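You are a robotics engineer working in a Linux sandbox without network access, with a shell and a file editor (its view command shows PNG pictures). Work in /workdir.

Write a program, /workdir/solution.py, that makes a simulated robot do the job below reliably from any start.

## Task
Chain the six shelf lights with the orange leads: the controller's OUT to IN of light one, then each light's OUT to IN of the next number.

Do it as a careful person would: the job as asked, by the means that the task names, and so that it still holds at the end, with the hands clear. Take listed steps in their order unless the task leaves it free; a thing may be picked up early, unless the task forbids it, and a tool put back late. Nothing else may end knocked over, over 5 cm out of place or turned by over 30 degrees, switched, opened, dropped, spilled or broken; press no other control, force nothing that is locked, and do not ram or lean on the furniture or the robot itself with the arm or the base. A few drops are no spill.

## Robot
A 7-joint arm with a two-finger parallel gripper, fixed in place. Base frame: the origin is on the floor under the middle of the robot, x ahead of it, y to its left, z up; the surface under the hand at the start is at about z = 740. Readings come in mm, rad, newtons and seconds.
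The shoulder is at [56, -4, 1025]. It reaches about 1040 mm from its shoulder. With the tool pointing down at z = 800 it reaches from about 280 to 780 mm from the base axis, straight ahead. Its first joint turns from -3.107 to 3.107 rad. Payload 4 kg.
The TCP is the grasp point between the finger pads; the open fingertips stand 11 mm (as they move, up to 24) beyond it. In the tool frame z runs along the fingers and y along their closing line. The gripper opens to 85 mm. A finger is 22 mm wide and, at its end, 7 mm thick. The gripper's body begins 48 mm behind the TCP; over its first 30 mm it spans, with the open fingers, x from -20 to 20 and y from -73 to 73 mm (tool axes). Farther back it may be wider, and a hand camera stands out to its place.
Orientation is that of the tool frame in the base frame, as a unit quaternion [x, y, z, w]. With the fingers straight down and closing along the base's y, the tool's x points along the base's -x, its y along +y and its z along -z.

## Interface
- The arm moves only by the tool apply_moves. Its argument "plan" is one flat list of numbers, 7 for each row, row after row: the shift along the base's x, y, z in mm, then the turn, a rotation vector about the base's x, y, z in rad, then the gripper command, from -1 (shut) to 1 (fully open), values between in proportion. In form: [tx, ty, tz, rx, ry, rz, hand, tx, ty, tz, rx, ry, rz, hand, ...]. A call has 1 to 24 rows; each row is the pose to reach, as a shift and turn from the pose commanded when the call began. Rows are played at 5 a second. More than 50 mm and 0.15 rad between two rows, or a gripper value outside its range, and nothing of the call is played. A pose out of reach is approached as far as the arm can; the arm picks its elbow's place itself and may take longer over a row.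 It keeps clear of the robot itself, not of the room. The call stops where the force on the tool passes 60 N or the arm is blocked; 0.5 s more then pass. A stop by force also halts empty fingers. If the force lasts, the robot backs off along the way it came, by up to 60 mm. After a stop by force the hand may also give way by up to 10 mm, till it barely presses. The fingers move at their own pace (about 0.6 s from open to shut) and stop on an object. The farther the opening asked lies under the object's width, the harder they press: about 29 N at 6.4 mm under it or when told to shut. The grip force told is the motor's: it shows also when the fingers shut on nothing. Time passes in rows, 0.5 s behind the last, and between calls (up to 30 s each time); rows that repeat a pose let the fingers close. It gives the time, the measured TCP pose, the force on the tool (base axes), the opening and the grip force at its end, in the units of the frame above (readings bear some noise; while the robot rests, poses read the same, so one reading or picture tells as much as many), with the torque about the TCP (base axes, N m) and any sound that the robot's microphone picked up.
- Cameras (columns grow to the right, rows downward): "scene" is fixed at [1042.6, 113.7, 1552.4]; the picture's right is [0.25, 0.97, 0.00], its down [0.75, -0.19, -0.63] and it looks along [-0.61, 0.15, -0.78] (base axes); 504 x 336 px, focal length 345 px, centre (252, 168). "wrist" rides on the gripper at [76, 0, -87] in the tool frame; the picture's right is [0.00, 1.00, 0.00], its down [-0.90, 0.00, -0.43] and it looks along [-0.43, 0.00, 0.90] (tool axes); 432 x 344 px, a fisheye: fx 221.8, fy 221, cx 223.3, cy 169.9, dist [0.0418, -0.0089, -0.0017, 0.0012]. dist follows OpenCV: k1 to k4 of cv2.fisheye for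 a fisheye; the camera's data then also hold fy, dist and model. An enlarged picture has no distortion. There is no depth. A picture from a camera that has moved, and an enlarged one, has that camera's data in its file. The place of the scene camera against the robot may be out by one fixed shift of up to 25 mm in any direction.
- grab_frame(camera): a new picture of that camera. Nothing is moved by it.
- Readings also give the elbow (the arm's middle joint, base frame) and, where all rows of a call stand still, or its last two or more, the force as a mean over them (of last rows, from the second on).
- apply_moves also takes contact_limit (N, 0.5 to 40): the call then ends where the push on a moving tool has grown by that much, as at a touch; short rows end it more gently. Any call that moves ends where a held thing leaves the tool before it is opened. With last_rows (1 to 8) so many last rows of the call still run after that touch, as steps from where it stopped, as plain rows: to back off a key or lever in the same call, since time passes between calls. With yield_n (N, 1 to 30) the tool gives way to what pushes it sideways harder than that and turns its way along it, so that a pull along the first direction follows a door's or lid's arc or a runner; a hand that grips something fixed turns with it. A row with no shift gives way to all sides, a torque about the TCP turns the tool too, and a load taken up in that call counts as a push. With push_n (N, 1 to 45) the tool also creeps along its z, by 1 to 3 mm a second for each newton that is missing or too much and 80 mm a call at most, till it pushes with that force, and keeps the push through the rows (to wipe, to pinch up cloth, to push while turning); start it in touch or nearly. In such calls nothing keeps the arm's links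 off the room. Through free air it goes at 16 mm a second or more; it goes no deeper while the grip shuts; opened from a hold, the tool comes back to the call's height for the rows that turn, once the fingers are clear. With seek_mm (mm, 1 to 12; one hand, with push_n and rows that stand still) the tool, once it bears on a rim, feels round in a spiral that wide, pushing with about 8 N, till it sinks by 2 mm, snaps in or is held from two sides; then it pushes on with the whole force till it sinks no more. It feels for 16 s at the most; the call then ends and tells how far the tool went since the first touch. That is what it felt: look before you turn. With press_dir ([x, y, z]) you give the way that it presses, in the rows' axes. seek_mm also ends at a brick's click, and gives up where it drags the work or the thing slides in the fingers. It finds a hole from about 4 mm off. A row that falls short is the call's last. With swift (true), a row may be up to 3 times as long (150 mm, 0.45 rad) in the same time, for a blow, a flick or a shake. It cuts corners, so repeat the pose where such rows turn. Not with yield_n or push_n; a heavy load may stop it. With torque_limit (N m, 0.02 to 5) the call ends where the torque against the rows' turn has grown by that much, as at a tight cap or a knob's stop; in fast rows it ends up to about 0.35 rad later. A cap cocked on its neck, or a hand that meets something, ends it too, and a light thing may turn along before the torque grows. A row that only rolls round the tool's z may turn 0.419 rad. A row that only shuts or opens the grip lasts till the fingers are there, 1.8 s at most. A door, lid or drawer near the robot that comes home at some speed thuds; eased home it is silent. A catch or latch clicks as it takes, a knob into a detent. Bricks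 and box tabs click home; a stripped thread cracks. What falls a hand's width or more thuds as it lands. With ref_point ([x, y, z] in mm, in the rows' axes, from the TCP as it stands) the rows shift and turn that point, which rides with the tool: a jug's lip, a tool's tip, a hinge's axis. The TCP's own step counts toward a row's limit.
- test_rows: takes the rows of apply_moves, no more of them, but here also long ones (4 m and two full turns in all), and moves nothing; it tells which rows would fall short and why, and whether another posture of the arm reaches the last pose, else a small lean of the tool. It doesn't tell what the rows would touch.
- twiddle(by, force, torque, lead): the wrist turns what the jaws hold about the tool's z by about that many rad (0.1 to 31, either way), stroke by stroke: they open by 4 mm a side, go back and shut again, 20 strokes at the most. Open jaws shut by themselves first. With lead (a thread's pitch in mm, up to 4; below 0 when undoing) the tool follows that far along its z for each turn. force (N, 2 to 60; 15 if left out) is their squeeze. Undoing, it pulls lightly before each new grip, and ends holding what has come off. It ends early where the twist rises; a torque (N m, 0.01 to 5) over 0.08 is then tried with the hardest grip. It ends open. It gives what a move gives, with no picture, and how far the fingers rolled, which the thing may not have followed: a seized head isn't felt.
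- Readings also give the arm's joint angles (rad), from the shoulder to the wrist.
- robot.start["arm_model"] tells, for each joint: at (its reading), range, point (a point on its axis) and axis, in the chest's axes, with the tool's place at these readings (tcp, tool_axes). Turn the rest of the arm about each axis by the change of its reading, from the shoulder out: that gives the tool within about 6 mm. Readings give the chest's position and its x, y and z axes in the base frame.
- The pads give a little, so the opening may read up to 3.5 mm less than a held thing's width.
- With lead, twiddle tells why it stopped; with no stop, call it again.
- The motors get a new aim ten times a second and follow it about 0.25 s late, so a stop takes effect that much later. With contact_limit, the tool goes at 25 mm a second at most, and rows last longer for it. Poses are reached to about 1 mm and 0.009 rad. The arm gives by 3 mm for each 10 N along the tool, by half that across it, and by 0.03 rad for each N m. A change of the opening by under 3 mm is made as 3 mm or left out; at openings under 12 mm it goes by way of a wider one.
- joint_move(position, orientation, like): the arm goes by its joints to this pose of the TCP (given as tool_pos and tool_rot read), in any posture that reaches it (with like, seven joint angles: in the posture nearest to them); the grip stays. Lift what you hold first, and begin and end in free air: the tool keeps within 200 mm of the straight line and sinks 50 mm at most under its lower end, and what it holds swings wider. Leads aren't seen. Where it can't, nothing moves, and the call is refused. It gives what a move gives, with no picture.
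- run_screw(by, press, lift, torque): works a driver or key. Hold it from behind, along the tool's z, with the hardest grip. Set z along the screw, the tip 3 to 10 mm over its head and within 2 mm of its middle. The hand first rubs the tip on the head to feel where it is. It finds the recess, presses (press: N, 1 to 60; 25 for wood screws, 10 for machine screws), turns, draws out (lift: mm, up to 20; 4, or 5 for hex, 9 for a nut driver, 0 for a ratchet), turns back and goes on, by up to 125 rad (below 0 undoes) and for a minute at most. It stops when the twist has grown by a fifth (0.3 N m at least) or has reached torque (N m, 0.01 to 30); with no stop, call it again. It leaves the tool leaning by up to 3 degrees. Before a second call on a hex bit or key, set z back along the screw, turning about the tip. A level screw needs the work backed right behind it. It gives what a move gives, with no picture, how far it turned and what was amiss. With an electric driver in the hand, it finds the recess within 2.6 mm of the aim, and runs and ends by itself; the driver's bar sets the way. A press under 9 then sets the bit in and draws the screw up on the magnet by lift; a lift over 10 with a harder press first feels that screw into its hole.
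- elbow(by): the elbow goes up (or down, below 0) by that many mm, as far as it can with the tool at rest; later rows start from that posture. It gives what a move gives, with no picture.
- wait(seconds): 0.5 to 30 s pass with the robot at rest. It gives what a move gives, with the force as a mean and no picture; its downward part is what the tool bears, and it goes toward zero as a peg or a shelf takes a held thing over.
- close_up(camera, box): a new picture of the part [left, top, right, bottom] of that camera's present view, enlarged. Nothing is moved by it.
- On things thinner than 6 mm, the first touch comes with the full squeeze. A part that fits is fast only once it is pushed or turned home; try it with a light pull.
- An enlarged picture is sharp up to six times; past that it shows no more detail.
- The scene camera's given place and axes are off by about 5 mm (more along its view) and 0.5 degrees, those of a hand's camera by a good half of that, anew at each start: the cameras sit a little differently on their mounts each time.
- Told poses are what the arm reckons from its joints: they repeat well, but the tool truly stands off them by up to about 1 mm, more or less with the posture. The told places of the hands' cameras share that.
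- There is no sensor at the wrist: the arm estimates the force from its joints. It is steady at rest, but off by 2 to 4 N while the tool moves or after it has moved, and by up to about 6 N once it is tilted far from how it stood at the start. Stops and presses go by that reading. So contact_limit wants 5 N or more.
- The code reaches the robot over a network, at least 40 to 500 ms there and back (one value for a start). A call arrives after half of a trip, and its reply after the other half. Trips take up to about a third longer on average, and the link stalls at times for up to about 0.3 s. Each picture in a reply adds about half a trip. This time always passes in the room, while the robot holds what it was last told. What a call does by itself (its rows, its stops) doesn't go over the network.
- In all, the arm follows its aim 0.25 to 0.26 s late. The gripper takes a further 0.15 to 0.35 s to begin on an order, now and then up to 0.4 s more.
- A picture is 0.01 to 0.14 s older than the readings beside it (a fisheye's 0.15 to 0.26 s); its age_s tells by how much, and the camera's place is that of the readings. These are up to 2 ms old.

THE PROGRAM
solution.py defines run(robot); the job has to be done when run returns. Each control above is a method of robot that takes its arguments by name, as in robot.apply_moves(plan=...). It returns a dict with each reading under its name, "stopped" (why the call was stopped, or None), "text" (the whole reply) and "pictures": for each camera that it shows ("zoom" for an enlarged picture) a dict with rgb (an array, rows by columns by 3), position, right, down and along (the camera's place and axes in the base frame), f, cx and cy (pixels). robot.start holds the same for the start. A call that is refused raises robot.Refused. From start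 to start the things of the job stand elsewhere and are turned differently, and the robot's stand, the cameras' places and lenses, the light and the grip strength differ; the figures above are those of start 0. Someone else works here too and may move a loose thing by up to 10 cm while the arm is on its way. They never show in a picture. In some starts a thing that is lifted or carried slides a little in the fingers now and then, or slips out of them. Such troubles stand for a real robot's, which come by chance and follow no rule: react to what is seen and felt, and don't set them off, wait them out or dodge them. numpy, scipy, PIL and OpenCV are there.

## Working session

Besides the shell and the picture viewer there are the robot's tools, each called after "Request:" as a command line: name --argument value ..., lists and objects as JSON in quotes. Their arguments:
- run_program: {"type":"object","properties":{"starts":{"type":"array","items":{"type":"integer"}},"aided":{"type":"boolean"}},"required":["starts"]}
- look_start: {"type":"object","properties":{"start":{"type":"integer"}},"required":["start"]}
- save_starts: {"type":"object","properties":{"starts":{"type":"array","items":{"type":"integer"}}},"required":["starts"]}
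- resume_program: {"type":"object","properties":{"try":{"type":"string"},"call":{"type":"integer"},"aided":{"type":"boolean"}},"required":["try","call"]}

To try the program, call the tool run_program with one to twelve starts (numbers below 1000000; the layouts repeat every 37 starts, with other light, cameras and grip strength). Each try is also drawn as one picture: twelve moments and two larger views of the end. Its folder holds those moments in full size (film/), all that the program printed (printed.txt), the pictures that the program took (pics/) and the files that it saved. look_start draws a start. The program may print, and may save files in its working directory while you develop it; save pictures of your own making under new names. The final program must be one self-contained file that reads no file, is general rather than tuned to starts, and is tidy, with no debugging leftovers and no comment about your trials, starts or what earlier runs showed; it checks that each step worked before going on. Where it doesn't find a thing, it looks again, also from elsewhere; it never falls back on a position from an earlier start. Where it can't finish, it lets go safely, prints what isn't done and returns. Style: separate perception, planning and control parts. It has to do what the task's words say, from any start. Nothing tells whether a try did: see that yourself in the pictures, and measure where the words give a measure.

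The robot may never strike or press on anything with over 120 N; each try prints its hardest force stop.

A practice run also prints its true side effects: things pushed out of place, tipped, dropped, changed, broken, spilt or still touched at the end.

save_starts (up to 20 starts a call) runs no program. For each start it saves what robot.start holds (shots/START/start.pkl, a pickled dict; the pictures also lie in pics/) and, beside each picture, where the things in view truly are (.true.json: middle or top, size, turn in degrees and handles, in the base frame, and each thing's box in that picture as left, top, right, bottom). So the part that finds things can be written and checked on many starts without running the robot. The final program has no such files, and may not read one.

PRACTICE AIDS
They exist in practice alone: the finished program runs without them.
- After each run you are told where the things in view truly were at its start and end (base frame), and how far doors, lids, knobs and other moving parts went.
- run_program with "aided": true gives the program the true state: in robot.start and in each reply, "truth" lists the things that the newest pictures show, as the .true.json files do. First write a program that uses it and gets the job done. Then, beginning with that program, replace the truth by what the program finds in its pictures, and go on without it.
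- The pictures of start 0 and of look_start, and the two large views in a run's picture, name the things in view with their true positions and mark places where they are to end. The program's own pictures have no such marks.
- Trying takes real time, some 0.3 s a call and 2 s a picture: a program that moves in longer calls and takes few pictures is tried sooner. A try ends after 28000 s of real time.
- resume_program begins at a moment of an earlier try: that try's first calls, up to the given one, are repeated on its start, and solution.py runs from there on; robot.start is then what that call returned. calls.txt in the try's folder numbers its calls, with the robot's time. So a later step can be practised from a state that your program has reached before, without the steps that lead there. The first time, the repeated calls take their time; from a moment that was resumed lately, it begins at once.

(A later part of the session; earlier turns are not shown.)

```bash
cd /workdir && cat src/10_base.py src/20_view.py
```

```text
"""Chain six shelf lights with the orange leads.

Perception reads the board and rebuilds plugs and cords in space from several
hand-camera views.  Planning chooses leads, grips and the lean of the hand.
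Control moves the arm, seats the plugs and checks every step.

A plug is held slantwise, its pin toward the camera side of the hand, so that
it can be taken from the table and pushed down into a socket with one grip.
Lengths are in mm, angles in rad, places in the base frame.
"""
import itertools
import re
from collections import Counter
from dataclasses import dataclass, replace
from functools import cached_property, lru_cache
from operator import attrgetter, itemgetter

import cv2
import numpy as np
from scipy import ndimage
from scipy.optimize import least_squares, linear_sum_assignment
from scipy.sparse.csgraph import connected_components
from scipy.spatial import cKDTree
from scipy.spatial.distance import pdist
from scipy.spatial.transform import Rotation

DEG = np.pi / 180
UP = np.array([0.0, 0.0, 1.0])

# The robot.
SURFACE_GUESS = 740.0
SHOULDER = np.array([60.0, 0.0, 1025.0])
UPPER_ARM, FOREARM, WRIST_TO_TCP = 421.0, 314.0, 310.0
WRIST_BEND_LIMIT = 1.95
FULL_GAP = 85.0
FINGERTIP, FINGER_HALF_WIDTH = 24.0, 11.0
CAMERA_AT = np.array([76.0, 0.0, -87.0])
CAMERA_PITCH = np.arcsin(0.43)

# A plug, along its axis from its middle, and its cord.
PIN_TIP, BODY_FRONT, BODY_REAR, TAIL_END = 22.0, 13.0, -13.0, -21.0
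BODY_HALF, BODY_ROUNDING, PIN_RADIUS = 6.0, 1.8, 2.6
CORD_RADIUS, CORD_LENGTH = 2.0, 249.0
PIN_LENGTH = PIN_TIP - BODY_FRONT

# The board.
TOP_HEIGHT, PLATE_HEIGHT = 36.5, 12.0
LENS_DIAMETER, LENS_HEIGHT, NUMBER_OFFSET = 18.0, 1.5, 25.0
SOCKET_SPACING, RIM_HEIGHT = 72.0, 0.7


class StepFailed(Exception):
    """A step did not have the result that it was meant to have."""


# --------------------------------------------------------------------------
# Geometry
# --------------------------------------------------------------------------

def norm(v):
    return np.linalg.norm(v, axis=-1)


def unit(v):
    v = np.asarray(v, float)
    return v / np.maximum(norm(v), 1e-9)[..., None]


def level(v):
    return np.asarray(v, float) * [1, 1, 0]


def heading(angle):
    return np.array([np.cos(angle), np.sin(angle), 0.0])


def bearing(v):
    return float(np.arctan2(v[1], v[0]))


def outward(point):
    """The bearing of a point as seen from the shoulder."""
    return bearing(point - SHOULDER)


def wrap(angle, around=0.0):
    return around + (angle - around + np.pi) % (2 * np.pi) - np.pi


def turn(rotvec):
    return Rotation.from_rotvec(rotvec).as_matrix()


def box_distance(offset, half):
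    """Signed distance of points from a box, given their offset from its middle."""
    q = np.abs(offset) - half
    return norm(np.maximum(q, 0)) + np.minimum(q.max(axis=-1), 0)


def first_hit(eye, rays, boxes):
    """How far rays go before they meet one of the boxes, each given by two corners."""
    inverse = 1 / np.moveaxis(rays + 1e-9, -1, 0).astype(np.float32, order="C")
    distance = np.full(rays.shape[:-1], np.inf, np.float32)
    for corners in (boxes - eye).astype(np.float32):
        first, second = corners.reshape(2, 3, *[1] * distance.ndim) * inverse
        enter, leave = np.minimum(first, second).max(axis=0), np.maximum(first, second).min(axis=0)
        distance = np.where((0 < enter) & (enter < leave), np.minimum(distance, enter), distance)
    return distance


def nearest_distance(points, cloud):
    if len(cloud) == 0:
        return np.full(np.shape(points)[:-1], np.inf)
    return cKDTree(cloud).query(points)[0]


class Pose:
    """A TCP pose.  Azimuth is the bearing of the hand's camera side, counted
    on without wrapping; tilt swings the fingers toward it; roll, sideways."""

    DOWN = np.diag([1.0, -1.0, -1.0])

    def __init__(self, position, azimuth, tilt=0.0, roll=0.0):
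        self.position = np.array(position, float)
        self.angles = np.array([azimuth, tilt, roll], float)
        self.azimuth, self.tilt, self.roll = self.angles
        self.axes = Rotation.from_euler("ZXY", [azimuth, roll, -tilt]).as_matrix() @ self.DOWN

    @classmethod
    def from_axes(cls, position, axes, azimuth_near):
        azimuth, roll, pitch = Rotation.from_matrix(axes @ cls.DOWN).as_euler("ZXY")
        return cls(position, wrap(azimuth, azimuth_near), -pitch, roll)

    @classmethod
    def placing(cls, tool_point, at, *angles):
        """The pose that brings a point of the tool frame to a given place."""
        return cls(at - cls(at, *angles).axes @ tool_point, *angles)

    def shifted(self, by):
        return Pose(self.position + by, *self.angles)

    def at_height(self, z):
        return self.shifted(UP * (z - self.position[2]))

    def toward(self, other, share):
        return Pose(self.position + share * (other.position - self.position),
                    *(self.angles + share * (other.angles - self.angles)))

    def to_base(self, points):
        return self.position + points @ self.axes.T

    def to_tool(self, points):
        return (points - self.position) @ self.axes


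def densify(poses, step, swing):
    """The poses after the first, filled in so that no step is longer than asked."""
    dense = []
    for a, b in zip(poses, poses[1:]):
        change = np.abs(b.angles - a.angles)
        angle = np.hypot(change[0] + 0.5 * change[1] * (abs(a.roll) + abs(b.roll)), norm(change[1:]))
        count = int(max(norm(b.position - a.position) / step, angle / swing)) + 1
        dense += [a.toward(b, (i + 1) / count) for i in range(count)]
    return dense


@dataclass(eq=False)
class Plug:
    """A plug's middle and axes; the third axis runs toward the pin.  `misfit` tells
    how badly it matches the pictures and `blur`, how loosely they fix its place."""
    centre: np.ndarray
    axes: np.ndarray
    misfit: float = 0.0
    blur: float = 0.0

    @classmethod
    def along(cls, centre, direction, roll=0.0):
        direction = unit(direction)
        side = np.cross(UP, direction)
        side = turn(direction * roll) @ unit(side if norm(side) > 1e-3 else [0, 1, 0])
        return cls(np.array(centre, float), np.column_stack([np.cross(side, direction), side, direction]))

    @property
    def direction(self):
        return self.axes[:, 2]

    def point(self, s):
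        return self.centre + np.multiply.outer(s, self.direction)

    def in_tool(self, pose):
        return Plug(pose.to_tool(self.centre), pose.axes.T @ self.axes)

    def in_base(self, pose):
        return Plug(pose.to_base(self.centre), pose.axes @ self.axes)


def seated_plug(socket, roll=0.0):
    return Plug.along(socket + UP * (BODY_FRONT - 0.5), -UP, roll)


def lying_plug(place, angle, table):
    return Plug.along(level(place) + UP * (table + BODY_HALF), heading(angle))


def body_points(plugs):
    return np.reshape([plug.point(np.linspace(BODY_REAR + 3, BODY_FRONT - 3, 5)) for plug in plugs], (-1, 3))


@dataclass(eq=False)
class Lead:
    """Two plugs and the line of the cord from the first to the second."""
    plugs: tuple
    cord: np.ndarray
    doubt: float = 0.0

    @classmethod
    def stub(cls, plug):
        """A lead of which only one plug is known."""
        return cls((plug, plug), plug.point(np.array([TAIL_END])))

    def has(self, plug):
        return any(norm(own.centre - plug.centre) < 8 for own in self.plugs)

    def reversed(self):
        return Lead(self.plugs[::-1], self.cord[::-1], self.doubt)

    @property
    def points(self):
        return np.vstack([body_points(self.plugs), self.cord])


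def points_of(leads):
    return np.concatenate([np.zeros((0, 3)), *(lead.points for lead in leads)])


class HandShape:
    """The hand as boxes in the tool frame, each given by two corners."""

    FINGER = np.array([[[-11, 0, -14], [11, 8, FINGERTIP]], [[-13, 0, -30], [13, 20, -11]],
                       [[-13, 10, -48], [13, 33, -18]], [[-19, 4, -70], [19, 18, -28]]], float)
    BODY = np.array([[[-13, 25, -100], [13, 65, -48]], [[-13, -65, -100], [13, -25, -48]],
                     [[-20, -40, -80], [20, 40, -63]], [[-40, -40, -330], [40, 40, -78]],
                     [[-58, -20, -120], [-36, 20, -78]], [[60, -17, -120], [98, 17, -82]],
                     [[40, -17, -135], [85, 17, -105]], [[38, -46, -175], [74, 46, -141]]], float)

    @classmethod
    def fingers(cls, gap):
        one = cls.FINGER + [0, gap / 2, 0]
        return np.concatenate([one, np.sort(one * [1, -1, 1], axis=1)])

    @classmethod
    def boxes(cls, gap):
        return np.concatenate([cls.fingers(gap), cls.BODY])

    @classmethod
    @lru_cache(None)
    def skin(cls, gap):
        """Points along the edges of the boxes."""
        points = []
        for low, high in cls.boxes(gap):
            spacing = 11 if high[2] > -20 else 25
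            ticks = [np.linspace(a, b, int((b - a) / spacing) + 2) for a, b in zip(low, high)]
            grid = np.array(list(itertools.product(*ticks)))
            points.append(grid[((grid == low) | (grid == high)).sum(axis=1) >= 2])
        return np.concatenate(points)


# --------------------------------------------------------------------------
# Perception: pictures
# --------------------------------------------------------------------------

class View:
    """A picture without distortion, with its camera.  `mount` is the camera's
    true shift and turn against what the robot tells, in the camera's axes.
    `hand` is the pose and the gap of the hand, where it shows in the picture."""

    def __init__(self, picture, mount=(0,) * 6, white=(1, 1, 1), hand=None):
        self.picture, self.hand = picture, hand
        told = np.column_stack([picture["right"], picture["down"], picture["along"]])
        self.position = picture["position"] + told @ mount[:3]
        self.axes = told @ turn(mount[3:])
        self.focal = picture["f"]
        self.centre = np.array([picture["cx"], picture["cy"]]) - 0.5
        self.rgb = picture["rgb"].astype(np.float32) / np.float32(white)

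    def project(self, points):
        """Pixels of points, and the size of a pixel at each of them."""
        local = (points - self.position) @ self.axes
        depth = np.maximum(local[..., 2:], 1.0)
        return self.centre + self.focal * local[..., :2] / depth, depth[..., 0] / self.focal

    def rays(self, pixels):
        xy = (np.asarray(pixels, float) - self.centre) / self.focal
        return unit(xy @ self.axes[:, :2].T + self.axes[:, 2])

    def on_level(self, pixels, z):
        rays = self.rays(pixels)
        return self.position + rays * (z - self.position[2]) / rays[..., 2:]

    def colours(self, grid):
        """The picture as seen at a grid of points; black outside of it."""
        pixels = self.project(grid)[0].astype(np.float32)
        return cv2.remap(self.rgb, pixels[..., 0], pixels[..., 1], cv2.INTER_LINEAR)


def plan_grid(middle, right, half_width, half_height, pitch):
    """Points of a level rectangle, in the order of a picture taken from above."""
    xs = np.arange(-half_width, half_width + pitch / 2, pitch)
    ys = np.arange(half_height, -half_height - pitch / 2, -pitch)
    return middle + xs[None, :, None] * right + ys[:, None, None] * np.cross(UP, right)


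def grid_point(grid, x, y):
    return grid[0, 0] + x * (grid[0, 1] - grid[0, 0]) + y * (grid[1, 0] - grid[0, 0])


def disc(diameter):
    size = int(diameter) | 1
    return cv2.getStructuringElement(cv2.MORPH_ELLIPSE, (size, size))


def fisheye_pixels(camera, slopes):
    """Pixels of the plain hand-camera picture for rays given as (x/z, y/z)."""
    radius = np.maximum(norm(slopes), 1e-9)[..., None]
    angle = np.arctan(radius)
    bent = angle * (1 + sum(k * angle ** (2 * i + 2) for i, k in enumerate(camera["dist"])))
    return slopes * bent / radius * [camera["f"], camera["fy"]] + [camera["cx"], camera["cy"]]


def stitch(pictures):
    """Join enlarged pictures that were taken from one place into one."""
    if len(pictures) == 1:
        return pictures[0]
    focal = max(p["f"] for p in pictures)
    low = np.min([-np.array([p["cx"], p["cy"]]) / p["f"] for p in pictures], axis=0)
    high = np.max([(p["rgb"].shape[1::-1] - np.array([p["cx"], p["cy"]])) / p["f"] for p in pictures], axis=0)
    width, height = ((high - low) * focal).astype(int)
    cx, cy = -low * focal
    rgb = np.zeros((height, width, 3), np.uint8)
    for p in pictures:
        k = focal / p["f"]
        matrix = np.array([[k, 0, cx - 0.5 - k * (p["cx"] - 0.5)], [0, k, cy - 0.5 - k * (p["cy"] - 0.5)]])
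        cv2.warpAffine(np.ascontiguousarray(p["rgb"], np.uint8), matrix, (int(width), int(height)),
                       dst=rgb, borderMode=cv2.BORDER_TRANSPARENT)
    return {**pictures[0], "rgb": rgb, "f": focal, "cx": cx, "cy": cy}
```

```bash
cd /workdir && cat src/30_board.py
```

```text
# --------------------------------------------------------------------------
# Perception: the board
# --------------------------------------------------------------------------

def warmth(rgb):
    return (rgb[..., 0] - rgb[..., 2]) / (rgb[..., 0] + rgb[..., 2] + 20)


def redness(rgb):
    return (rgb[..., 0] - rgb[..., 1]) / (rgb[..., 0] + rgb[..., 1] + 20)


def rough_board_place(view):
    """Where orange and blue crowd together in the scene picture, or None."""
    grid = plan_grid(UP * (SURFACE_GUESS + TOP_HEIGHT / 2), heading(0), 1100, 1100, 2.5)
    rgb = view.colours(grid)

    def density(mask, reach):
        return ndimage.gaussian_filter(cv2.resize(mask.astype(np.float32), (110, 110), interpolation=cv2.INTER_AREA), reach / 20)

    orange = (redness(rgb) > 0.15) & (warmth(rgb) > 0.33)
    blue = (warmth(rgb) < -0.12) & (rgb[..., 2] > 1.15 * rgb[..., 1])
    score = density(orange, 130) * np.sqrt(density(blue, 110))
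    if score.max() < 1e-4:
        return None
    row, column = np.unravel_index(score.argmax(), score.shape)
    return grid[8 * row + 4, 8 * column + 4] + UP * TOP_HEIGHT / 2


def round_blobs(mask, smallest, largest):
    """Column, row and diameter of the round blobs in a mask."""
    count, labels, stats, _ = cv2.connectedComponentsWithStats(mask.astype(np.uint8), connectivity=4)
    for label in range(1, count):
        x, y, width, height, area = stats[label]
        diameter = 2 * np.sqrt(area / np.pi)
        if smallest <= diameter <= largest and max(width, height) < 1.5 * diameter:
            rows, columns = np.nonzero(labels[y:y + height, x:x + width] == label)
            spreads = np.linalg.eigvalsh(np.cov(columns, rows))
            if spreads[1] < 1.7 * spreads[0] and spreads.sum() < 1.12 * diameter ** 2 / 8:
                yield x + columns.mean(), y + rows.mean(), diameter


def ring_colour(view, middle, radius):
    return np.median(view.colours(ring(middle, radius, 24)[None])[0], axis=0)


def find_lenses(view, middle, half=420):
    """The amber lenses of the lights: warm discs on pale housings."""
    grid = plan_grid(middle, heading(0), half, half, 1.0)
    warm = cv2.GaussianBlur(warmth(view.colours(grid)), (0, 0), 1.0)
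    lenses = []
    for threshold in (0.35, 0.25, 0.45, 0.15):
        for x, y, _ in round_blobs(ndimage.binary_fill_holes(warm > threshold), 0.78 * LENS_DIAMETER, 1.3 * LENS_DIAMETER):
            point = grid_point(grid, x, y)
            around = ring_colour(view, point, 0.8 * LENS_DIAMETER)
            pale = abs(warmth(around)) < 0.15 and around[2] > 1.4 * ring_colour(view, point, 5)[2]
            if pale and nearest_distance(point, lenses) > LENS_DIAMETER:
                lenses.append(point)
    return lenses


def find_holes(view, middle, half=290, pitch=0.5):
    """Pixels of the sockets: small dark discs on a pale ground."""
    grid = plan_grid(middle, heading(0), half, half, pitch)
    grey = cv2.GaussianBlur(view.colours(grid).min(axis=2), (0, 0), 0.4 / pitch)
    ground = cv2.morphologyEx(grey, cv2.MORPH_CLOSE, disc(13 / pitch))
    depth = ground - grey
    deepest = cv2.dilate(depth, disc(7 / pitch))
    mask = (depth > 0.45 * deepest) & (deepest > 0.14 * ground) & (ground > 0.45 * np.percentile(ground, 99.5))
    holes = [grid_point(grid, x, y) for x, y, _ in round_blobs(filled_spots(mask, pitch), 6 / pitch, 11.8 / pitch)]
    holes = [h for h in holes if abs(warmth(ring_colour(view, h, 2))) < 0.25
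             and ring_colour(view, h, 1.5).sum() < 0.88 * ring_colour(view, h, 8).sum()]
    return view.project(np.reshape(holes, (-1, 3)))[0]


def filled_spots(mask, pitch):
    """Close the bright line that a socket's metal rim draws inside of its dark spot."""
    return cv2.morphologyEx(mask.astype(np.uint8), cv2.MORPH_CLOSE, disc(2.5 / pitch))


def clusters(points, reach):
    """Index lists of points that lie together."""
    groups = []
    for i, point in enumerate(points):
        group = next((g for g in groups if norm(points[g].mean(axis=0) - point) < reach), None)
        if group is None:
            groups.append([i])
        else:
            group.append(i)
    return groups


def calibrate(pictures, middle, height_spread=np.inf):
    """Fit the hand camera's mount and the sockets' places to several views of the board.
    The arm may stand a little off in each view; the spacing of a light's sockets gives the scale.
    The sockets lie at the height of `middle`, within `height_spread`."""
    views = [View(p) for p in pictures]
    sightings = [(k, pixel) for k, view in enumerate(views) for pixel in find_holes(view, middle)]
    places = np.array([views[k].on_level(pixel, middle[2]) for k, pixel in sightings])
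    groups = [g for g in clusters(places, 13) if len(g) >= 2]
    if len(groups) < 8:
        raise StepFailed("too few sockets are in view")
    seen = [(n, *sightings[i]) for n, group in enumerate(groups) for i in group]
    hole, shot = np.array([(n, k) for n, k, _ in seen]).T
    eyes, axes = np.array([views[k].position for k in shot]), np.array([views[k].axes for k in shot])
    local_rays = np.array([views[k].rays(pixel) @ views[k].axes for _, k, pixel in seen])
    spreads = np.r_[[2.0] * 3, [0.004] * 3, np.tile([0.3] * 3 + [0.0008] * 3, len(views))]

    def holes_of(x):
        return np.column_stack([x[len(spreads):-1].reshape(-1, 2), np.full(len(groups), x[-1])])

    def misses(x):
        own = x[6:len(spreads)].reshape(-1, 6)[shot]
        rays = np.einsum("nij,nj->ni", turn(own[:, 3:]) @ axes @ turn(x[3:6]), local_rays)
        return np.cross(holes_of(x)[hole] - eyes - own[:, :3] - axes @ x[:3], rays)

    def spacings(x):
        return pdist(holes_of(x)) - SOCKET_SPACING

    def errors(x):
        return np.r_[misses(x)[trusted].ravel() / noise, x[:len(spreads)] / spreads,
                     spacings(x)[paired] / 0.15, (x[-1] - middle[2]) / height_spread]

    guess = np.r_[0 * spreads, np.ravel([places[g].mean(axis=0)[:2] for g in groups]), middle[2]]
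    trusted, paired = np.ones(len(seen), bool), []
    for noise in (0.4, 0.15, 0.07):
        guess = least_squares(errors, guess, loss="soft_l1", f_scale=1.5, x_scale="jac", ftol=1e-4).x
        trusted, paired = norm(misses(guess)) < 0.5 + 2 * noise, np.abs(spacings(guess)) < 1.5
    support = np.bincount(hole[trusted], minlength=len(groups))
    return guess[:6], holes_of(guess)[support >= 2]


def ink(views, middle, right, half_width, half_height):
    """The print on a level patch, from 0 (ground) to 1, averaged over the views that show it."""
    grid = plan_grid(middle, right, half_width, half_height, 0.5)
    patches = []
    for view in views:
        grey = view.colours(grid).mean(axis=2)
        darkest, ground = np.percentile(grey, [3, 70])
        if grey.min() > 3 and darkest < 0.9 * ground:
            patches.append((view.project(middle)[1], np.clip((ground - grey) / (ground - darkest), 0, 1)))
    if not patches:
        raise StepFailed("a label cannot be read")
    return np.mean([patch for _, patch in sorted(patches, key=lambda p: p[0])[:3]], axis=0)


def glyph(patch):
    """A patch's biggest mark, cut out at the size of the digit patterns."""
    labels, count = ndimage.label(patch > 0.45)
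    rows, columns = ndimage.find_objects(labels)[np.bincount(labels.ravel())[1:].argmax()]
    height = rows.stop - rows.start
    middle = ((columns.start + columns.stop - 1) / 2, (rows.start + rows.stop - 1) / 2)
    cut = cv2.getRectSubPix(patch.astype(np.float32), (round(height * 7 / 11), height), middle)
    return cv2.resize(cut, (7, 11), interpolation=cv2.INTER_AREA)


DIGIT_ROWS = [
    "0015820 0378730 0378730 0047760 1688861 0278730",
    "0179930 1898981 1798981 0069970 1898861 0798981",
    "0279930 2982893 1872793 0188970 1872110 1981682",
    "0018930 3971793 0112792 0385970 1886630 2981120",
    "0008930 0222982 0007971 0583970 1898971 2985630",
    "0008930 0005960 0006971 0762970 1542792 2998981",
    "0008930 0039710 0111892 2852970 0110793 2982893",
    "0008930 0288200 2861793 3965982 2751793 2981793",
    "0008930 0795110 2972792 4999994 3972782 2982892",
    "0008930 2999882 1798971 1224981 2898971 0798981",
    "0006820 2788872 0378730 0002760 0378730 0278730",
]
DIGITS = np.array([[[int(c) for c in word] for word in row.split()] for row in DIGIT_ROWS]).transpose(1, 0, 2)


class Board:
    """The lights and the controller.  `inputs` and `outputs` hold the sockets by the light's
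    number; the controller's is output 0.  Link k joins the sockets 2k and 2k + 1."""

    def __init__(self, lenses, right, inputs, outputs):
        self.lenses = np.array(lenses)
        self.links = range(len(inputs))
        self.sockets = np.array([socket for link in self.links for socket in (outputs[link], inputs[link + 1])])
        self.middle = self.lenses.mean(axis=0)
        self.axes = np.column_stack([right, np.cross(UP, right), UP])
        self.top = self.middle[2]
        self.table = self.top - TOP_HEIGHT
        housings = [self.local(lens) + [[-56, -40, -TOP_HEIGHT], [56, 14, 0]] for lens in lenses]
        housings.append(self.local(outputs[0]) + [[-26, -28, -TOP_HEIGHT], [128, 38, 0]])
        corners = np.concatenate(housings)
        plate = np.array([corners.min(axis=0) - [12, 17, 0], corners.max(axis=0) + [15, 9, PLATE_HEIGHT - TOP_HEIGHT]])
        self.boxes = np.array([plate, *housings])

    def local(self, points):
        return (points - self.middle) @ self.axes

    def clearance(self, points):
        """Distance of points from the board and the table."""
        local = self.local(points)
        distance = points[..., 2] - self.table
        for low, high in self.boxes:
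            distance = np.minimum(distance, box_distance(local - (low + high) / 2, (high - low) / 2))
        return distance

    def sight(self, eye, rays):
        """How far rays go before they meet the board."""
        return first_hit(self.local(eye), rays @ self.axes, self.boxes)

    def distance_beside(self, points):
        """How far points lie outside of the board's outline."""
        low, high = self.boxes[0, :, :2]
        return box_distance(self.local(points)[..., :2] - (low + high) / 2, (high - low) / 2)

    def corners(self, margin):
        """The corners of the board's outline, widened by a margin, on the table."""
        (left, near), (right, far) = self.boxes[0, :, :2] + [[-margin], [margin]]
        return self.middle + np.array([[left, near, -TOP_HEIGHT], [right, near, -TOP_HEIGHT],
                                       [right, far, -TOP_HEIGHT], [left, far, -TOP_HEIGHT]]) @ self.axes.T

    def misses(self, lenses, holes, motion=(0.0, 0.0, 0.0)):
        """How far lenses and holes that are seen lie from the board's own, in units of what
        is usual, once the board is shifted along x and y and turned as `motion` says."""
        def moved(points):
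            return self.middle + (points - self.middle) @ turn(UP * motion[2]).T + level(motion)

        return np.r_[nearest_distance(lenses, moved(self.lenses)) / 2.2, nearest_distance(holes, moved(self.sockets)) / 1.2]

    def move_onto(self, lenses, holes):
        """Follow the board to where its lenses and holes are seen; give its old and its new pose."""
        if len(lenses) < 2 or len(lenses) + len(holes) < 4:
            raise StepFailed("the board has moved out of view")
        trials = [level(seen - self.middle - turn(UP * angle) @ (own - self.middle)) + UP * angle
                  for seen, own, angle in itertools.product(lenses, self.lenses, np.arange(-45, 46, 1.5) * DEG)]
        guess = min(trials, key=lambda motion: np.minimum(self.misses(lenses, holes, motion), 5).sum() + norm(motion) / 40)
        motion = least_squares(lambda x: self.misses(lenses, holes, x), guess, loss="cauchy", x_scale=[1, 1, 0.01]).x
        old, new = Pose(self.middle, 0), Pose(self.middle + level(motion), motion[2])
        self.lenses, self.sockets = (new.to_base(old.to_tool(points)) for points in (self.lenses, self.sockets))
        self.middle, self.axes = new.position, turn(UP * motion[2]) @ self.axes
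        return old, new


def board_marks(views, middle):
    """The lenses and the empty sockets on which several views agree."""
    lenses = [lens - LENS_HEIGHT * UP for view in views for lens in find_lenses(view, middle + LENS_HEIGHT * UP, 300)]
    holes = [hole for view in views for hole in view.on_level(find_holes(view, middle, 240), middle[2])]
    return [np.reshape([np.median(seen[group], axis=0) for group in clusters(seen, 6) if len(group) >= 2], (-1, 3))
            for seen in (np.array(lenses), np.array(holes))]


def read_board(views, holes):
    """Tell the sockets apart by the numbers and words that are printed beside them."""
    seen = np.array([lens for view in views for lens in find_lenses(view, holes.mean(axis=0) + LENS_HEIGHT * UP, 300)])
    lenses = [np.median(seen[group], axis=0) - LENS_HEIGHT * UP for group in clusters(seen, 12)]
    beside = [np.flatnonzero(np.abs(norm(holes - lens) - SOCKET_SPACING / 2 - 1) < 5) for lens in lenses]
    lights = [(lens, holes[near]) for lens, near in zip(lenses, beside) if len(near)]
    whole = [(lens, pair) for lens, pair in lights if len(pair) == 2]
    if len(lights) != len(DIGITS) or not whole:
        raise StepFailed("not all six lights are in view")
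    roughly = np.cross(sum(lens - pair.mean(axis=0) for lens, pair in whole), UP)
    right = unit(sum((a - b) * np.sign((a - b) @ roughly) for _, (a, b) in whole))
    away = np.cross(UP, right)

    marks = [glyph(ink(views, lens - NUMBER_OFFSET * away, right, 12, 13)).ravel() for lens, _ in lights]
    likeness = np.corrcoef(marks, DIGITS.reshape(len(DIGITS), -1))[:len(marks), len(marks):]
    order, digits = linear_sum_assignment(-likeness)
    if likeness[order, digits].min() < 0.6:
        raise StepFailed("a light's number cannot be read")

    def word_width(place):
        return np.ptp(np.flatnonzero(ink(views, place - 31 * away, right, 16, 6).max(axis=0) > 0.55))

    inputs, outputs = {}, {}
    for (lens, sockets), digit in zip(lights, digits):
        out_side = max((-right, right), key=lambda side: word_width(lens + side * SOCKET_SPACING / 2))
        for socket in sockets:
            (outputs if (socket - lens) @ out_side > 0 else inputs)[digit + 1] = socket

    def darkness_around(hole):
        shades = [[ring_colour(view, hole, radius).sum() for radius in (8, 17)] for view in views]
        return np.median([1 - outer / inner for inner, outer in shades if min(inner, outer) > 0] or [0])

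    apart = [hole for hole in holes if nearest_distance(hole, [lens for lens, _ in lights]) > 50]
    if apart and darkness_around(max(apart, key=darkness_around)) > 0.35:
        outputs[0] = max(apart, key=darkness_around)
    if not all(n + 1 in inputs and n in outputs for n in range(len(DIGITS))):
        raise StepFailed("not all sockets are in view")
    return Board([lens for lens, _ in lights], right, inputs, outputs)


def white_of(views, board):
    """The camera's colour cast, taken from the lights' pale housings."""
    shades = np.array([ring_colour(view, socket, 9) for view in views for socket in board.sockets[1::2]])
    shades = shades[shades.min(axis=1) > 20]
    return np.median(shades / shades.mean(axis=1, keepdims=True), axis=0)


def fit_scene_mount(picture, board):
    """The scene camera's true shift and turn, from where it sees the lenses and the sockets."""
    def fit(mount, pixels, known, reach):
        distances, nearest = cKDTree(known).query(View(picture, mount).on_level(pixels, known[0, 2]))
        points, pixels = known[nearest[distances < reach]], pixels[distances < reach]
        if len(points) < 3:
            return mount
        camera = {**picture, "rgb": picture["rgb"][:1, :1]}
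        return least_squares(lambda x: np.r_[(View(camera, x).project(points)[0] - pixels).ravel(), x[:3] / 40, x[3:] * 45],
                             mount, loss="soft_l1", x_scale="jac").x

    told = View(picture)
    lenses = told.project(np.reshape(find_lenses(told, board.middle + LENS_HEIGHT * UP, 300), (-1, 3)))[0]
    mount = fit(np.zeros(6), lenses, board.lenses + LENS_HEIGHT * UP, 45)
    return fit(mount, find_holes(View(picture, mount), board.middle), board.sockets, 4)


class Table:
    """Where there is bare table round the board, told by its colour."""

    PITCH = 5.0

    def __init__(self, views, board, lying):
        """`lying` are points of things that are known to lie on the table."""
        self.axes = board.axes
        grid = plan_grid(board.middle - UP * TOP_HEIGHT, board.axes[:, 0], 700, 700, self.PITCH)
        self.corner = grid[0, 0]
        certain = np.zeros(grid.shape[:2], np.uint8)
        hull = cv2.convexHull(np.rint(self.cells(np.vstack([lying, board.corners(0)]))).astype(np.int32))
        cv2.fillConvexPoly(certain, hull, 1)
        sample = (certain > 0) & (board.distance_beside(grid) > 25)
        votes = np.zeros(certain.shape)
        for view in views:
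            rgb = view.colours(grid)
            seen = rgb.min(axis=2) > 0
            if np.sum(seen & sample) > 200:
                tint = np.dstack([cv2.medianBlur(warmth(rgb), 5), 1.5 * cv2.medianBlur(redness(rgb), 5)])
                alike = norm(tint - np.median(tint[seen & sample], axis=0)) < 0.04
                votes += np.where(alike | ndimage.binary_dilation(redness(rgb) > 0.1, iterations=2), 1, -1) * seen
        near = ndimage.distance_transform_edt(certain == 0) * self.PITCH < 130
        bare = ndimage.binary_fill_holes(ndimage.binary_dilation(certain, iterations=2) | (near & (votes > 0)))
        labels = ndimage.label(ndimage.binary_opening(bare, iterations=3))[0]
        self.depth = ndimage.distance_transform_edt(labels == labels[certain > 0].max()) * self.PITCH

    def cells(self, points):
        return ((points - self.corner) @ self.axes)[..., :2] * [1, -1] / self.PITCH

    def margin(self, points):
        """How far points lie inside of the table's known part."""
        return ndimage.map_coordinates(self.depth, np.atleast_2d(self.cells(points)).T[::-1], order=1)
```

```bash
cd /workdir && cat src/40_leads.py
```

```text
# --------------------------------------------------------------------------
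# Perception: plugs and cords
# --------------------------------------------------------------------------

class Outline:
    """The orange parts of a view, as a distance from their edge."""

    ORANGE, AMBER_HUE = 0.14, 0.445

    def __init__(self, view, board):
        self.view = view
        rgb = cv2.GaussianBlur(view.rgb, (0, 0), 0.5)
        self.size = np.array(rgb.shape[1::-1])
        rays = view.rays(np.stack(np.meshgrid(*map(np.arange, self.size)), axis=-1))
        self.sight = np.where(view.rgb.max(axis=2) > 0, board.sight(view.position, rays) + 5, 0)
        if view.hand:
            pose, gap = view.hand
            self.sight = np.minimum(self.sight, first_hit(pose.to_tool(view.position), rays @ pose.axes, HandShape.boxes(gap)))
        smooth = cv2.GaussianBlur(rgb, (0, 0), 0.8)
        amber = smooth[..., 1] - smooth[..., 2] > self.AMBER_HUE * (smooth[..., 0] - smooth[..., 2])
        lenses = board.lenses + LENS_HEIGHT * UP - view.position
        at_lens = (norm(lenses) ** 2 - (rays @ lenses.T) ** 2 < (0.68 * LENS_DIAMETER) ** 2).any(axis=2)
        strength = np.where(amber & at_lens, 0, redness(rgb)).astype(np.float32)
        fine = (cv2.resize(strength, None, fx=3, fy=3) > self.ORANGE).astype(np.uint8)
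        inward, outside = (cv2.distanceTransform(m, cv2.DIST_L2, cv2.DIST_MASK_PRECISE) for m in (fine, 1 - fine))
        self.inside = cv2.blur(np.where(fine, inward - 0.5, 0.5 - outside), (3, 3))[1::3, 1::3] / 3

    def room(self, points):
        """Radius of the biggest ball round each point that looks all orange; NaN where it isn't seen."""
        pixels, pixel_size = self.view.project(points)
        within = np.clip(pixels, 0, self.size - 1)
        inside = ndimage.map_coordinates(self.inside, [within[..., 1], within[..., 0]], order=1)
        columns, rows = np.moveaxis(np.rint(within).astype(int), -1, 0)
        seen = (within == pixels).all(axis=-1) & (norm(points - self.view.position) < self.sight[rows, columns])
        return np.where(seen, inside * pixel_size, np.nan)

    def ridge_rays(self):
        """Rays through the middle lines of the orange parts."""
        ridge = (self.inside > 0.5) & (self.inside > cv2.dilate(self.inside, disc(3)) - 0.35)
        return self.view.rays(np.argwhere(ridge)[:, ::-1])


def sphere_directions(count):
    z = 1 - 2 * (np.arange(count) + 0.5) / count
    angle = np.arange(count) * np.pi * (3 - np.sqrt(5))
    return np.column_stack([np.sqrt(1 - z * z) * np.cos(angle), np.sqrt(1 - z * z) * np.sin(angle), z])


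def best_and_varied(points, ways, costs, count):
    """Pick cheap ones out of many trial steps, but not too many that are much alike."""
    def cells(chosen, size, fineness):
        return np.rint(points[chosen] / size) @ [1e3, 1e6, 1e9] + np.rint(ways[chosen] * fineness) @ [1, 10, 100]

    order = np.argsort(costs)
    order = order[np.sort(np.unique(cells(order, 2, 4), return_index=True)[1])]
    region = cells(order, 15, 1)
    grouped = np.argsort(region, kind="stable")
    rank = np.arange(len(order)) - np.searchsorted(region[grouped], region[grouped])
    return order[grouped][np.argsort(costs[order[grouped]] + rank)[:count]]


class PlugShape:
    """Probe points inside of a plug, and how far points lie from its outline."""

    half = np.array([BODY_HALF + 0.25, BODY_HALF + 0.25, (BODY_FRONT - BODY_REAR) / 2]) - BODY_ROUNDING
    middle = np.array([0, 0, (BODY_FRONT + BODY_REAR) / 2])
    edges = [*itertools.product((-1, 1), (-1, 1), (-0.8, -0.3, 0.3, 0.8)), (1, 0, 1), (-1, 0, 1), (0, 1, 1), (0, -1, 1), (0, 0, 1)]
    probes = np.vstack([middle + half * edges, np.outer(TAIL_END + np.array([5, 2, -2, -6]), UP)])
    weights = np.where(np.arange(len(probes)) < len(edges), 1.0, 2.5)
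    pin = np.outer([PIN_TIP - 6, PIN_TIP - 3, PIN_TIP], UP)
    tail = np.outer(TAIL_END + np.array([8, 5, 2, -2, -6]), UP)
    tail_radii = np.array([4.7, 4.15, 3.4, 2.4, 2.1])

    @classmethod
    def room(cls, points, sight):
        """Distance of points from the orange outline as seen along `sight`, all in the plug's axes."""
        normals = unit(np.cross(sight[..., None, :] + 1e-6, np.eye(3)))
        extent = np.abs(normals) @ cls.half
        body = (extent[..., None] - np.abs(normals @ (points - cls.middle).T)).min(axis=-2) + BODY_ROUNDING
        offsets = points - cls.tail[:, None]
        across = np.sqrt(np.maximum(norm(offsets) ** 2 - np.tensordot(sight, offsets, (-1, -1)) ** 2, 0))
        return np.maximum(body, (cls.tail_radii[:, None] - across).max(axis=-2))


class Sighting:
    """Plugs and cords in space, rebuilt from views of the same place."""

    FAIR_FIT, WORST_FIT = 0.6, 1.0
    FAIR_DOUBT, WORST_DOUBT = 30.0, 48.0

    def __init__(self, views, board):
        self.views, self.board = views, board
        self.outlines = [Outline(view, board) for view in views]
        self.eyes = np.array([view.position for view in views]).reshape(-1, 3)

    def rooms(self, points):
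        return np.array([outline.room(points) for outline in self.outlines])

    def cloud(self, reach=230.0):
        """Points that look orange from all sides, and the thickness at each."""
        points, thickness = [np.zeros((0, 3))], [np.zeros(0)]
        heights = self.board.table + np.arange(0, reach, 2.0)
        for outline in self.outlines:
            rays, eye = outline.ridge_rays()[:, None], outline.view.position
            trials = eye + rays * (heights[:, None] - eye[2]) / np.minimum(rays[..., 2:], -0.05)
            rooms = self.rooms(trials)
            witnesses = np.isfinite(rooms).sum(axis=0)
            room = np.nan_to_num(rooms, nan=np.inf).min(axis=0)
            lying = heights < self.board.table + 2 * BODY_HALF + 4
            room[witnesses < np.where(lying, 2, min(3, max(2, len(self.views))))] = -1
            peak = (room > 0.6) & (room == ndimage.maximum_filter1d(room, 9, axis=1))
            points.append(trials[peak])
            thickness.append(room[peak])
        return np.concatenate(points), np.concatenate(thickness)

    def compare(self, probes, centres, axes):
        """The room seen and the room expected at the probes, by view, trial plug and probe."""
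        sight = np.einsum("vki,kij->vkj", unit(centres - self.eyes[:, None]), axes)
        points = centres[:, :, None] + probes @ axes.transpose(0, 2, 1)
        return np.array([o.room(p) for o, p in zip(self.outlines, points)]), PlugShape.room(probes, sight)

    def misfits(self, centres, axes):
        """How badly trial plugs match: missing orange counts in full, orange round about less so."""
        errors = np.subtract(*self.compare(PlugShape.probes, centres, axes))
        seen = np.isfinite(errors)
        costs = np.nan_to_num(np.where(errors < 0, np.minimum(-errors, 5), np.minimum(errors, 1.0)))
        mean = (costs * PlugShape.weights).sum(axis=(0, 2)) / np.maximum(seen.sum(axis=(0, 2)), 1)
        at_pin, expected = self.compare(PlugShape.pin, centres, axes)
        stray = np.nan_to_num(np.clip(at_pin - np.maximum(expected, -2), 0, 2)).mean(axis=(0, 2))
        in_view = np.average(seen, 2, PlugShape.weights).sum(axis=0) >= min(1.75, 0.6 * len(self.views))
        return np.where(in_view, mean + 0.1 * stray, np.inf)

    def refined(self, guesses, rounds=14, hold=(0.0,) * 6):
        """Trial plugs, each moved to where its outline matches best.  Every view may be off
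        by a little.  `hold` is the stiffness with which shift and turn stay at the guess."""
        count = len(self.views)
        start, start_axes = np.array([g.centre for g in guesses]), np.array([g.axes for g in guesses])
        stiffness = np.r_[hold, np.full(3 * count, 2.0 if count > 1 else 1e6)]
        damping = np.r_[[0.15] * 3, [25.0] * 3, np.zeros(3 * count)]
        x = np.zeros((len(guesses), len(stiffness)))

        def posed(x):
            return start + x[:, :3] + x[:, 6:].reshape(-1, count, 3).swapaxes(0, 1), turn(x[:, 3:6]) @ start_axes

        def errors_at(x):
            return np.subtract(*self.compare(PlugShape.probes, *posed(x))).swapaxes(0, 1)

        for scale in np.geomspace(2.0, 0.6, rounds):
            errors = errors_at(x)
            nudges = np.eye(6, x.shape[1]) * np.repeat([0.3, 0.02], 3)[:, None]
            slopes = np.nan_to_num(np.stack([(errors_at(x + h) - errors) / h.sum() for h in nudges], axis=-1))
            own = slopes[..., None, :3] * np.eye(count)[:, None, :, None]
            slopes = np.concatenate([slopes, own.reshape(*errors.shape, -1)], axis=-1).reshape(len(x), -1, x.shape[1])
            errors = np.nan_to_num(errors).reshape(len(x), -1, 1)
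            weighted = (slopes * (1 + (errors / scale) ** 2) ** np.where(errors > 0, -1.5, -0.5)).swapaxes(1, 2)
            x = x - np.linalg.solve(weighted @ slopes + np.diag(stiffness + damping),
                                    weighted @ errors + (stiffness * x)[..., None])[..., 0]
        centres, axes = posed(x)
        misfits = self.misfits(centres, axes) + 0.04 * (x[:, 6:] ** 2).sum(axis=1) / count
        return sorted(map(Plug, start + x[:, :3], axes, misfits), key=lambda plug: plug.misfit)

    def plug_at(self, seed):
        """The plug that best explains a thick spot."""
        directions = sphere_directions(400)
        shifts = np.array([-9.0, -6, -3, 0, 3, 6, 9])
        stations = np.array([-27, -21, -17, -12, -7, 0, 7, 11, 17, 20.0])
        profile = np.array([2, 2.8, 3.9, 5, 6.5, 6.5, 6, 2, -1, -1])
        points = seed + directions[:, None, None] * (shifts[:, None] + stations)[..., None]
        errors = np.nan_to_num(self.rooms(points) - profile)
        costs = np.where(errors < 0, np.minimum(-errors, 6) * (profile > 0), 0.4 * np.minimum(errors, 3)).sum(axis=(0, 3))
        guesses = []
        for _ in range(6):
            i, j = np.unravel_index(costs.argmin(), costs.shape)
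            guesses += [Plug.along(seed + shifts[j] * directions[i], directions[i], roll * DEG) for roll in (0, 30, 60)]
            costs[directions @ directions[i] > 0.85] = np.inf
        if seed[2] < self.board.table + 3 * BODY_HALF:
            guesses += [Plug.along(level(seed) + UP * (self.board.table + BODY_HALF), way) for way in ring(np.zeros(3), 1, 10)]
        return self.refined(self.refined(guesses, rounds=6)[:5])[0]

    def plug_in(self, socket, expected):
        """The plug that stands in a socket, or None.  One that is not expected there has to match better."""
        plug = self.refined([seated_plug(socket, roll * DEG) for roll in (0, 30, 60)], hold=(0.3, 0.3, 0.1, 100, 100, 0))[0]
        offset = plug.centre - seated_plug(socket).centre
        stands = norm(level(offset)) < 3.5 and abs(offset[2]) < 9 and plug.direction[2] < -0.96
        matches = plug.misfit < (1.3 if expected else 0.9) and not self.refutes(body_points([plug]), 4.0)
        return plug if stands and matches else None

    def shows(self, points):
        return np.isfinite(self.rooms(points)).sum(axis=0) >= 2

    def blur(self, plug):
        """By how much one pixel in the views leaves a plug's place in doubt."""
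        knowledge = 1e-4 * np.eye(3)
        for view, rooms in zip(self.views, self.rooms(plug.point(np.linspace(TAIL_END - 6, PIN_TIP, 8)))):
            way = unit(plug.centre - view.position)
            knowledge += np.isfinite(rooms).mean() ** 3 * (np.eye(3) - np.outer(way, way)) / view.project(plug.centre)[1] ** 2
        return np.linalg.eigvalsh(knowledge)[0] ** -0.5

    def refutes(self, points, room=-2.5):
        """Whether points of a thing turn out not to be orange."""
        return np.sum((self.rooms(points) < room).sum(axis=0) >= min(2, len(self.views))) >= 2

    def plugs(self, known=()):
        """The plugs in view, apart from those that are known."""
        found = []
        points, thickness = self.cloud()
        seeds = points[np.argsort(-thickness)[:np.sum(thickness > 4.6)]]
        seeds = seeds[nearest_distance(seeds, body_points(known)) > 10]
        while len(seeds) and len(found) < 40:
            found.append(self.plug_at(seeds[0]))
            explained = body_points(found[-1:] if found[-1].misfit < self.FAIR_FIT else [])
            seeds = seeds[(nearest_distance(seeds, explained) > 10) & (norm(seeds - seeds[0]) > 6)]
        kept = []
        for plug in sorted(found, key=lambda plug: plug.misfit):
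            apart = nearest_distance(body_points([plug]), body_points([*kept, *known])).min() > 9
            if plug.misfit < self.WORST_FIT and apart and self.board.clearance(plug.centre) > 1:
                kept.append(replace(plug, blur=self.blur(plug)))
        return kept

    def cords_from(self, plug, others, worst=FAIR_DOUBT, step=6.0, beam=200):
        """Follow a plug's cord; give the likeliest way to each other plug that it may lead to."""
        bends = np.array([[0, 0]] + [size * heading((i + size * 3) * np.pi / 4)[:2] for size in (0.12, 0.28, 0.55, 1.0) for i in range(8)])
        bend_costs = 5.0 * np.minimum(norm(bends) ** 2, 0.6 * norm(bends))
        paths, ways, costs = plug.point(TAIL_END)[None, None], -plug.direction[None], np.zeros(1)
        best = {}
        for length in np.arange(step, 1.15 * CORD_LENGTH, step):
            side = unit(np.cross(ways, [0.01, 0.02, 1]))
            turned = unit(ways[:, None] + bends @ np.stack([side, np.cross(ways, side)], axis=1))
            points = (paths[:, -1:] + step * turned).reshape(-1, 3)
            lack = np.nan_to_num(np.clip(0.8 * CORD_RADIUS - self.rooms(points), 0, 5), nan=1.0)
            totals = (costs[:, None] + bend_costs).ravel() + 0.5 * (lack ** 2).mean(axis=0)
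            order = best_and_varied(points, turned.reshape(-1, 3), totals, beam)
            totals[order] += 0.2 * np.clip(1 - self.board.clearance(points[order]), 0, 5) ** 2
            paths = np.concatenate([paths[order // len(bends)], points[order, None]], axis=1)
            ways, costs = turned.reshape(-1, 3)[order], totals[order]
            for k, other in enumerate(others if length > 0.8 * CORD_LENGTH else []):
                offset = other.point(TAIL_END) - paths[:, -1]
                ahead = offset @ other.direction
                miss = norm(offset - np.clip(ahead, 0, step)[:, None] * other.direction)
                doubts = costs + 0.3 * miss ** 2 + 6 * (1 - ways @ other.direction) + ((length + ahead - CORD_LENGTH) / 8) ** 2
                if other is not plug and doubts.min() < (best[k].doubt if k in best else worst):
                    best[k] = Lead((plug, other), paths[doubts.argmin()], doubts.min())
            if costs.min() > worst:
                break
        return [lead for lead in best.values() if self.shows(lead.cord).mean() > 0.75]

    def leads(self, anchors, free):
        """Pair plugs up by their cords.  The cord of a plug that stands in a socket may be bent harder."""
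        options = [lead for plug in anchors + free for lead in self.cords_from(plug, anchors + free, self.WORST_DOUBT)]
        leads = []
        for option in sorted(options, key=lambda lead: lead.doubt):
            credible = option.doubt < self.FAIR_DOUBT or any(plug in anchors for plug in option.plugs)
            if credible and not any(plug in lead.plugs for lead in leads for plug in option.plugs):
                leads.append(option)
        return leads


def settled(plug, board, slack=0.2):
    """A plug that seems to lie flat on the table, within `slack`, put exactly so.  One that
    is propped up by its cord keeps its pitch; its roll gives way to the fingers."""
    height = plug.centre[2] - board.table - BODY_HALF
    if abs(height) < 25 * slack and abs(plug.direction[2]) < slack:
        upright = lying_plug(plug.centre, bearing(plug.direction), board.table)
    else:
        upright = Plug.along(plug.centre - UP * min(height, 0), plug.direction) if height < 6 else plug
    return replace(plug, centre=upright.centre, axes=upright.axes)


def orange_spots(view, board):
    """Places on the table round the board where a view shows orange."""
    grid = plan_grid(level(board.middle) + UP * (board.table + BODY_HALF), heading(0), 750, 750, 1.5)
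    rgb = view.colours(grid)
    spots = grid[(redness(rgb) > 0.16) & (warmth(rgb) > 0.33) & (rgb[..., 1] > 1.2 * rgb[..., 2])]
    return spots[(board.distance_beside(spots) > 0) & (board.distance_beside(spots) < 400)]


def biggest_patch(spots, reach=210.0):
    """The biggest group of spots that hang together, as far as one look can take it in."""
    cells = np.unique(np.rint(spots / 10), axis=0) * 10
    labels = connected_components(norm(cells[:, None] - cells) < 45)[1]
    patch = cells[labels == np.bincount(labels).argmax()]
    end = patch[norm(patch - patch.mean(axis=0)).argmax()]
    within = norm(patch[:, None] - patch) < reach
    return patch[within[np.argmax(within.sum(axis=1) * (norm(patch - end) < reach))]]


class Bench:
    """What is known of the leads: the plugs that stand in the sockets, in the order of the board's
    sockets, the leads that have been traced, and the loose plugs whose cords have not."""

    SHARP = 2.2

    def __init__(self, board):
        self.board = board
        self.standing = [None] * len(board.sockets)
        self.leads, self.strays = [], []

    def socket_of(self, plug):
        """The number of the socket that a plug stands in, or None."""
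        near = [i for i, other in enumerate(self.standing) if other and norm(other.centre - plug.centre) < 10]
        return near[0] if near else None

    def lead_from(self, socket):
        """The lead that begins in the socket with that number, or None."""
        both_ways = (way for lead in self.leads for way in (lead, lead.reversed()))
        return next((lead for lead in both_ways if self.socket_of(lead.plugs[0]) == socket), None)

    @property
    def arches(self):
        """The leads that join the two sockets of a link, by that link."""
        leads = {link: self.lead_from(2 * link) for link in self.board.links}
        return {link: lead for link, lead in leads.items() if lead and self.socket_of(lead.plugs[1]) == 2 * link + 1}

    @property
    def loose(self):
        return [lead for lead in self.leads if all(self.socket_of(plug) is None for plug in lead.plugs)]

    @property
    def free_plugs(self):
        return [plug for lead in self.leads for plug in lead.plugs if self.socket_of(plug) is None] + self.strays

    def pinches_cord(self, socket):
        """Whether a cord runs under the plug in the socket with that number."""
        return bool(self.standing[socket]) and nearest_distance(self.board.sockets[socket], self.obstacles().cord) < 8.5

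    def forget(self, plug):
        """Drop what is known of a plug that is being moved, and of its lead."""
        def is_other(other):
            return other is not None and norm(other.centre - plug.centre) > 8

        self.leads = [lead for lead in self.leads if not lead.has(plug)]
        self.strays = list(filter(is_other, self.strays))
        self.standing = [other if is_other(other) else None for other in self.standing]

    def sharpest(self, plug):
        """A plug just seen, or what a closer look has shown of it before."""
        same = [old for old in self.free_plugs if plug.blur > 1.5 and norm(old.centre - plug.centre) < min(2 * plug.blur, 12)]
        return min([plug, *same], key=lambda plug: plug.blur)

    def move_with_board(self, old, new):
        """Take the standing plugs and the finished links along from the board's old pose to its new one."""
        def moved(plug):
            return plug and plug.in_tool(old).in_base(new)

        arches = [Lead(tuple(map(moved, lead.plugs)), new.to_base(old.to_tool(lead.cord)), lead.doubt) for lead in self.arches.values()]
        self.leads, self.standing = self.loose + arches, list(map(moved, self.standing))

    def settle(self, lead):
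        held = [self.socket_of(plug) is not None for plug in lead.plugs]
        plugs = (plug if fast else settled(plug, self.board, 0.06 if any(held) else 0.2) for plug, fast in zip(lead.plugs, held))
        return replace(lead, plugs=tuple(plugs))

    def update(self, sighting):
        arches = self.arches
        for i, (socket, known) in enumerate(zip(self.board.sockets, self.standing)):
            body = body_points([seated_plug(socket)])
            if sighting.shows(body).all():
                self.standing[i] = None if sighting.refutes(body, 1.5) else sighting.plug_in(socket, known) or known
        arches = {link: lead for link, lead in arches.items() if all(self.standing[2 * link:2 * link + 2])}
        anchors = [plug for i, plug in enumerate(self.standing) if plug and i // 2 not in arches]
        free = list(map(self.sharpest, sighting.plugs([plug for plug in self.standing if plug])))
        leads = list(map(self.settle, sighting.leads(anchors, free)))
        for link, lead in arches.items():
            leads += sighting.cords_from(self.standing[2 * link], [self.standing[2 * link + 1]]) or [lead]
        for lead in self.leads:
            renewed = nearest_distance(body_points(lead.plugs), body_points([p for new in leads for p in new.plugs])).min() < 6
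            if not renewed and not sighting.refutes(lead.points):
                leads.append(lead)
        unseen = [plug for plug in self.strays
                  if not sighting.shows(body_points([plug])).all() and nearest_distance(plug.centre, body_points(free)) > 10]
        traced = body_points([plug for lead in leads for plug in lead.plugs])
        self.leads = leads
        self.strays = [settled(plug, self.board) for plug in free + unseen
                       if nearest_distance(plug.centre, traced) > 8 and plug.misfit < Sighting.FAIR_FIT]

    def obstacles(self, taken=None, leads=None):
        """Everything but the plug that is to be taken and its cord."""
        leads = self.leads if leads is None else leads
        plugs = [p for lead in leads for p in lead.plugs if self.socket_of(p) is None] + self.strays + [p for p in self.standing if p]
        if taken:
            plugs = [plug for plug in plugs if norm(plug.centre - taken.centre) > 8]
        return Obstacles(self.board, plugs, [lead.cord for lead in leads if not (taken and lead.has(taken))])
```

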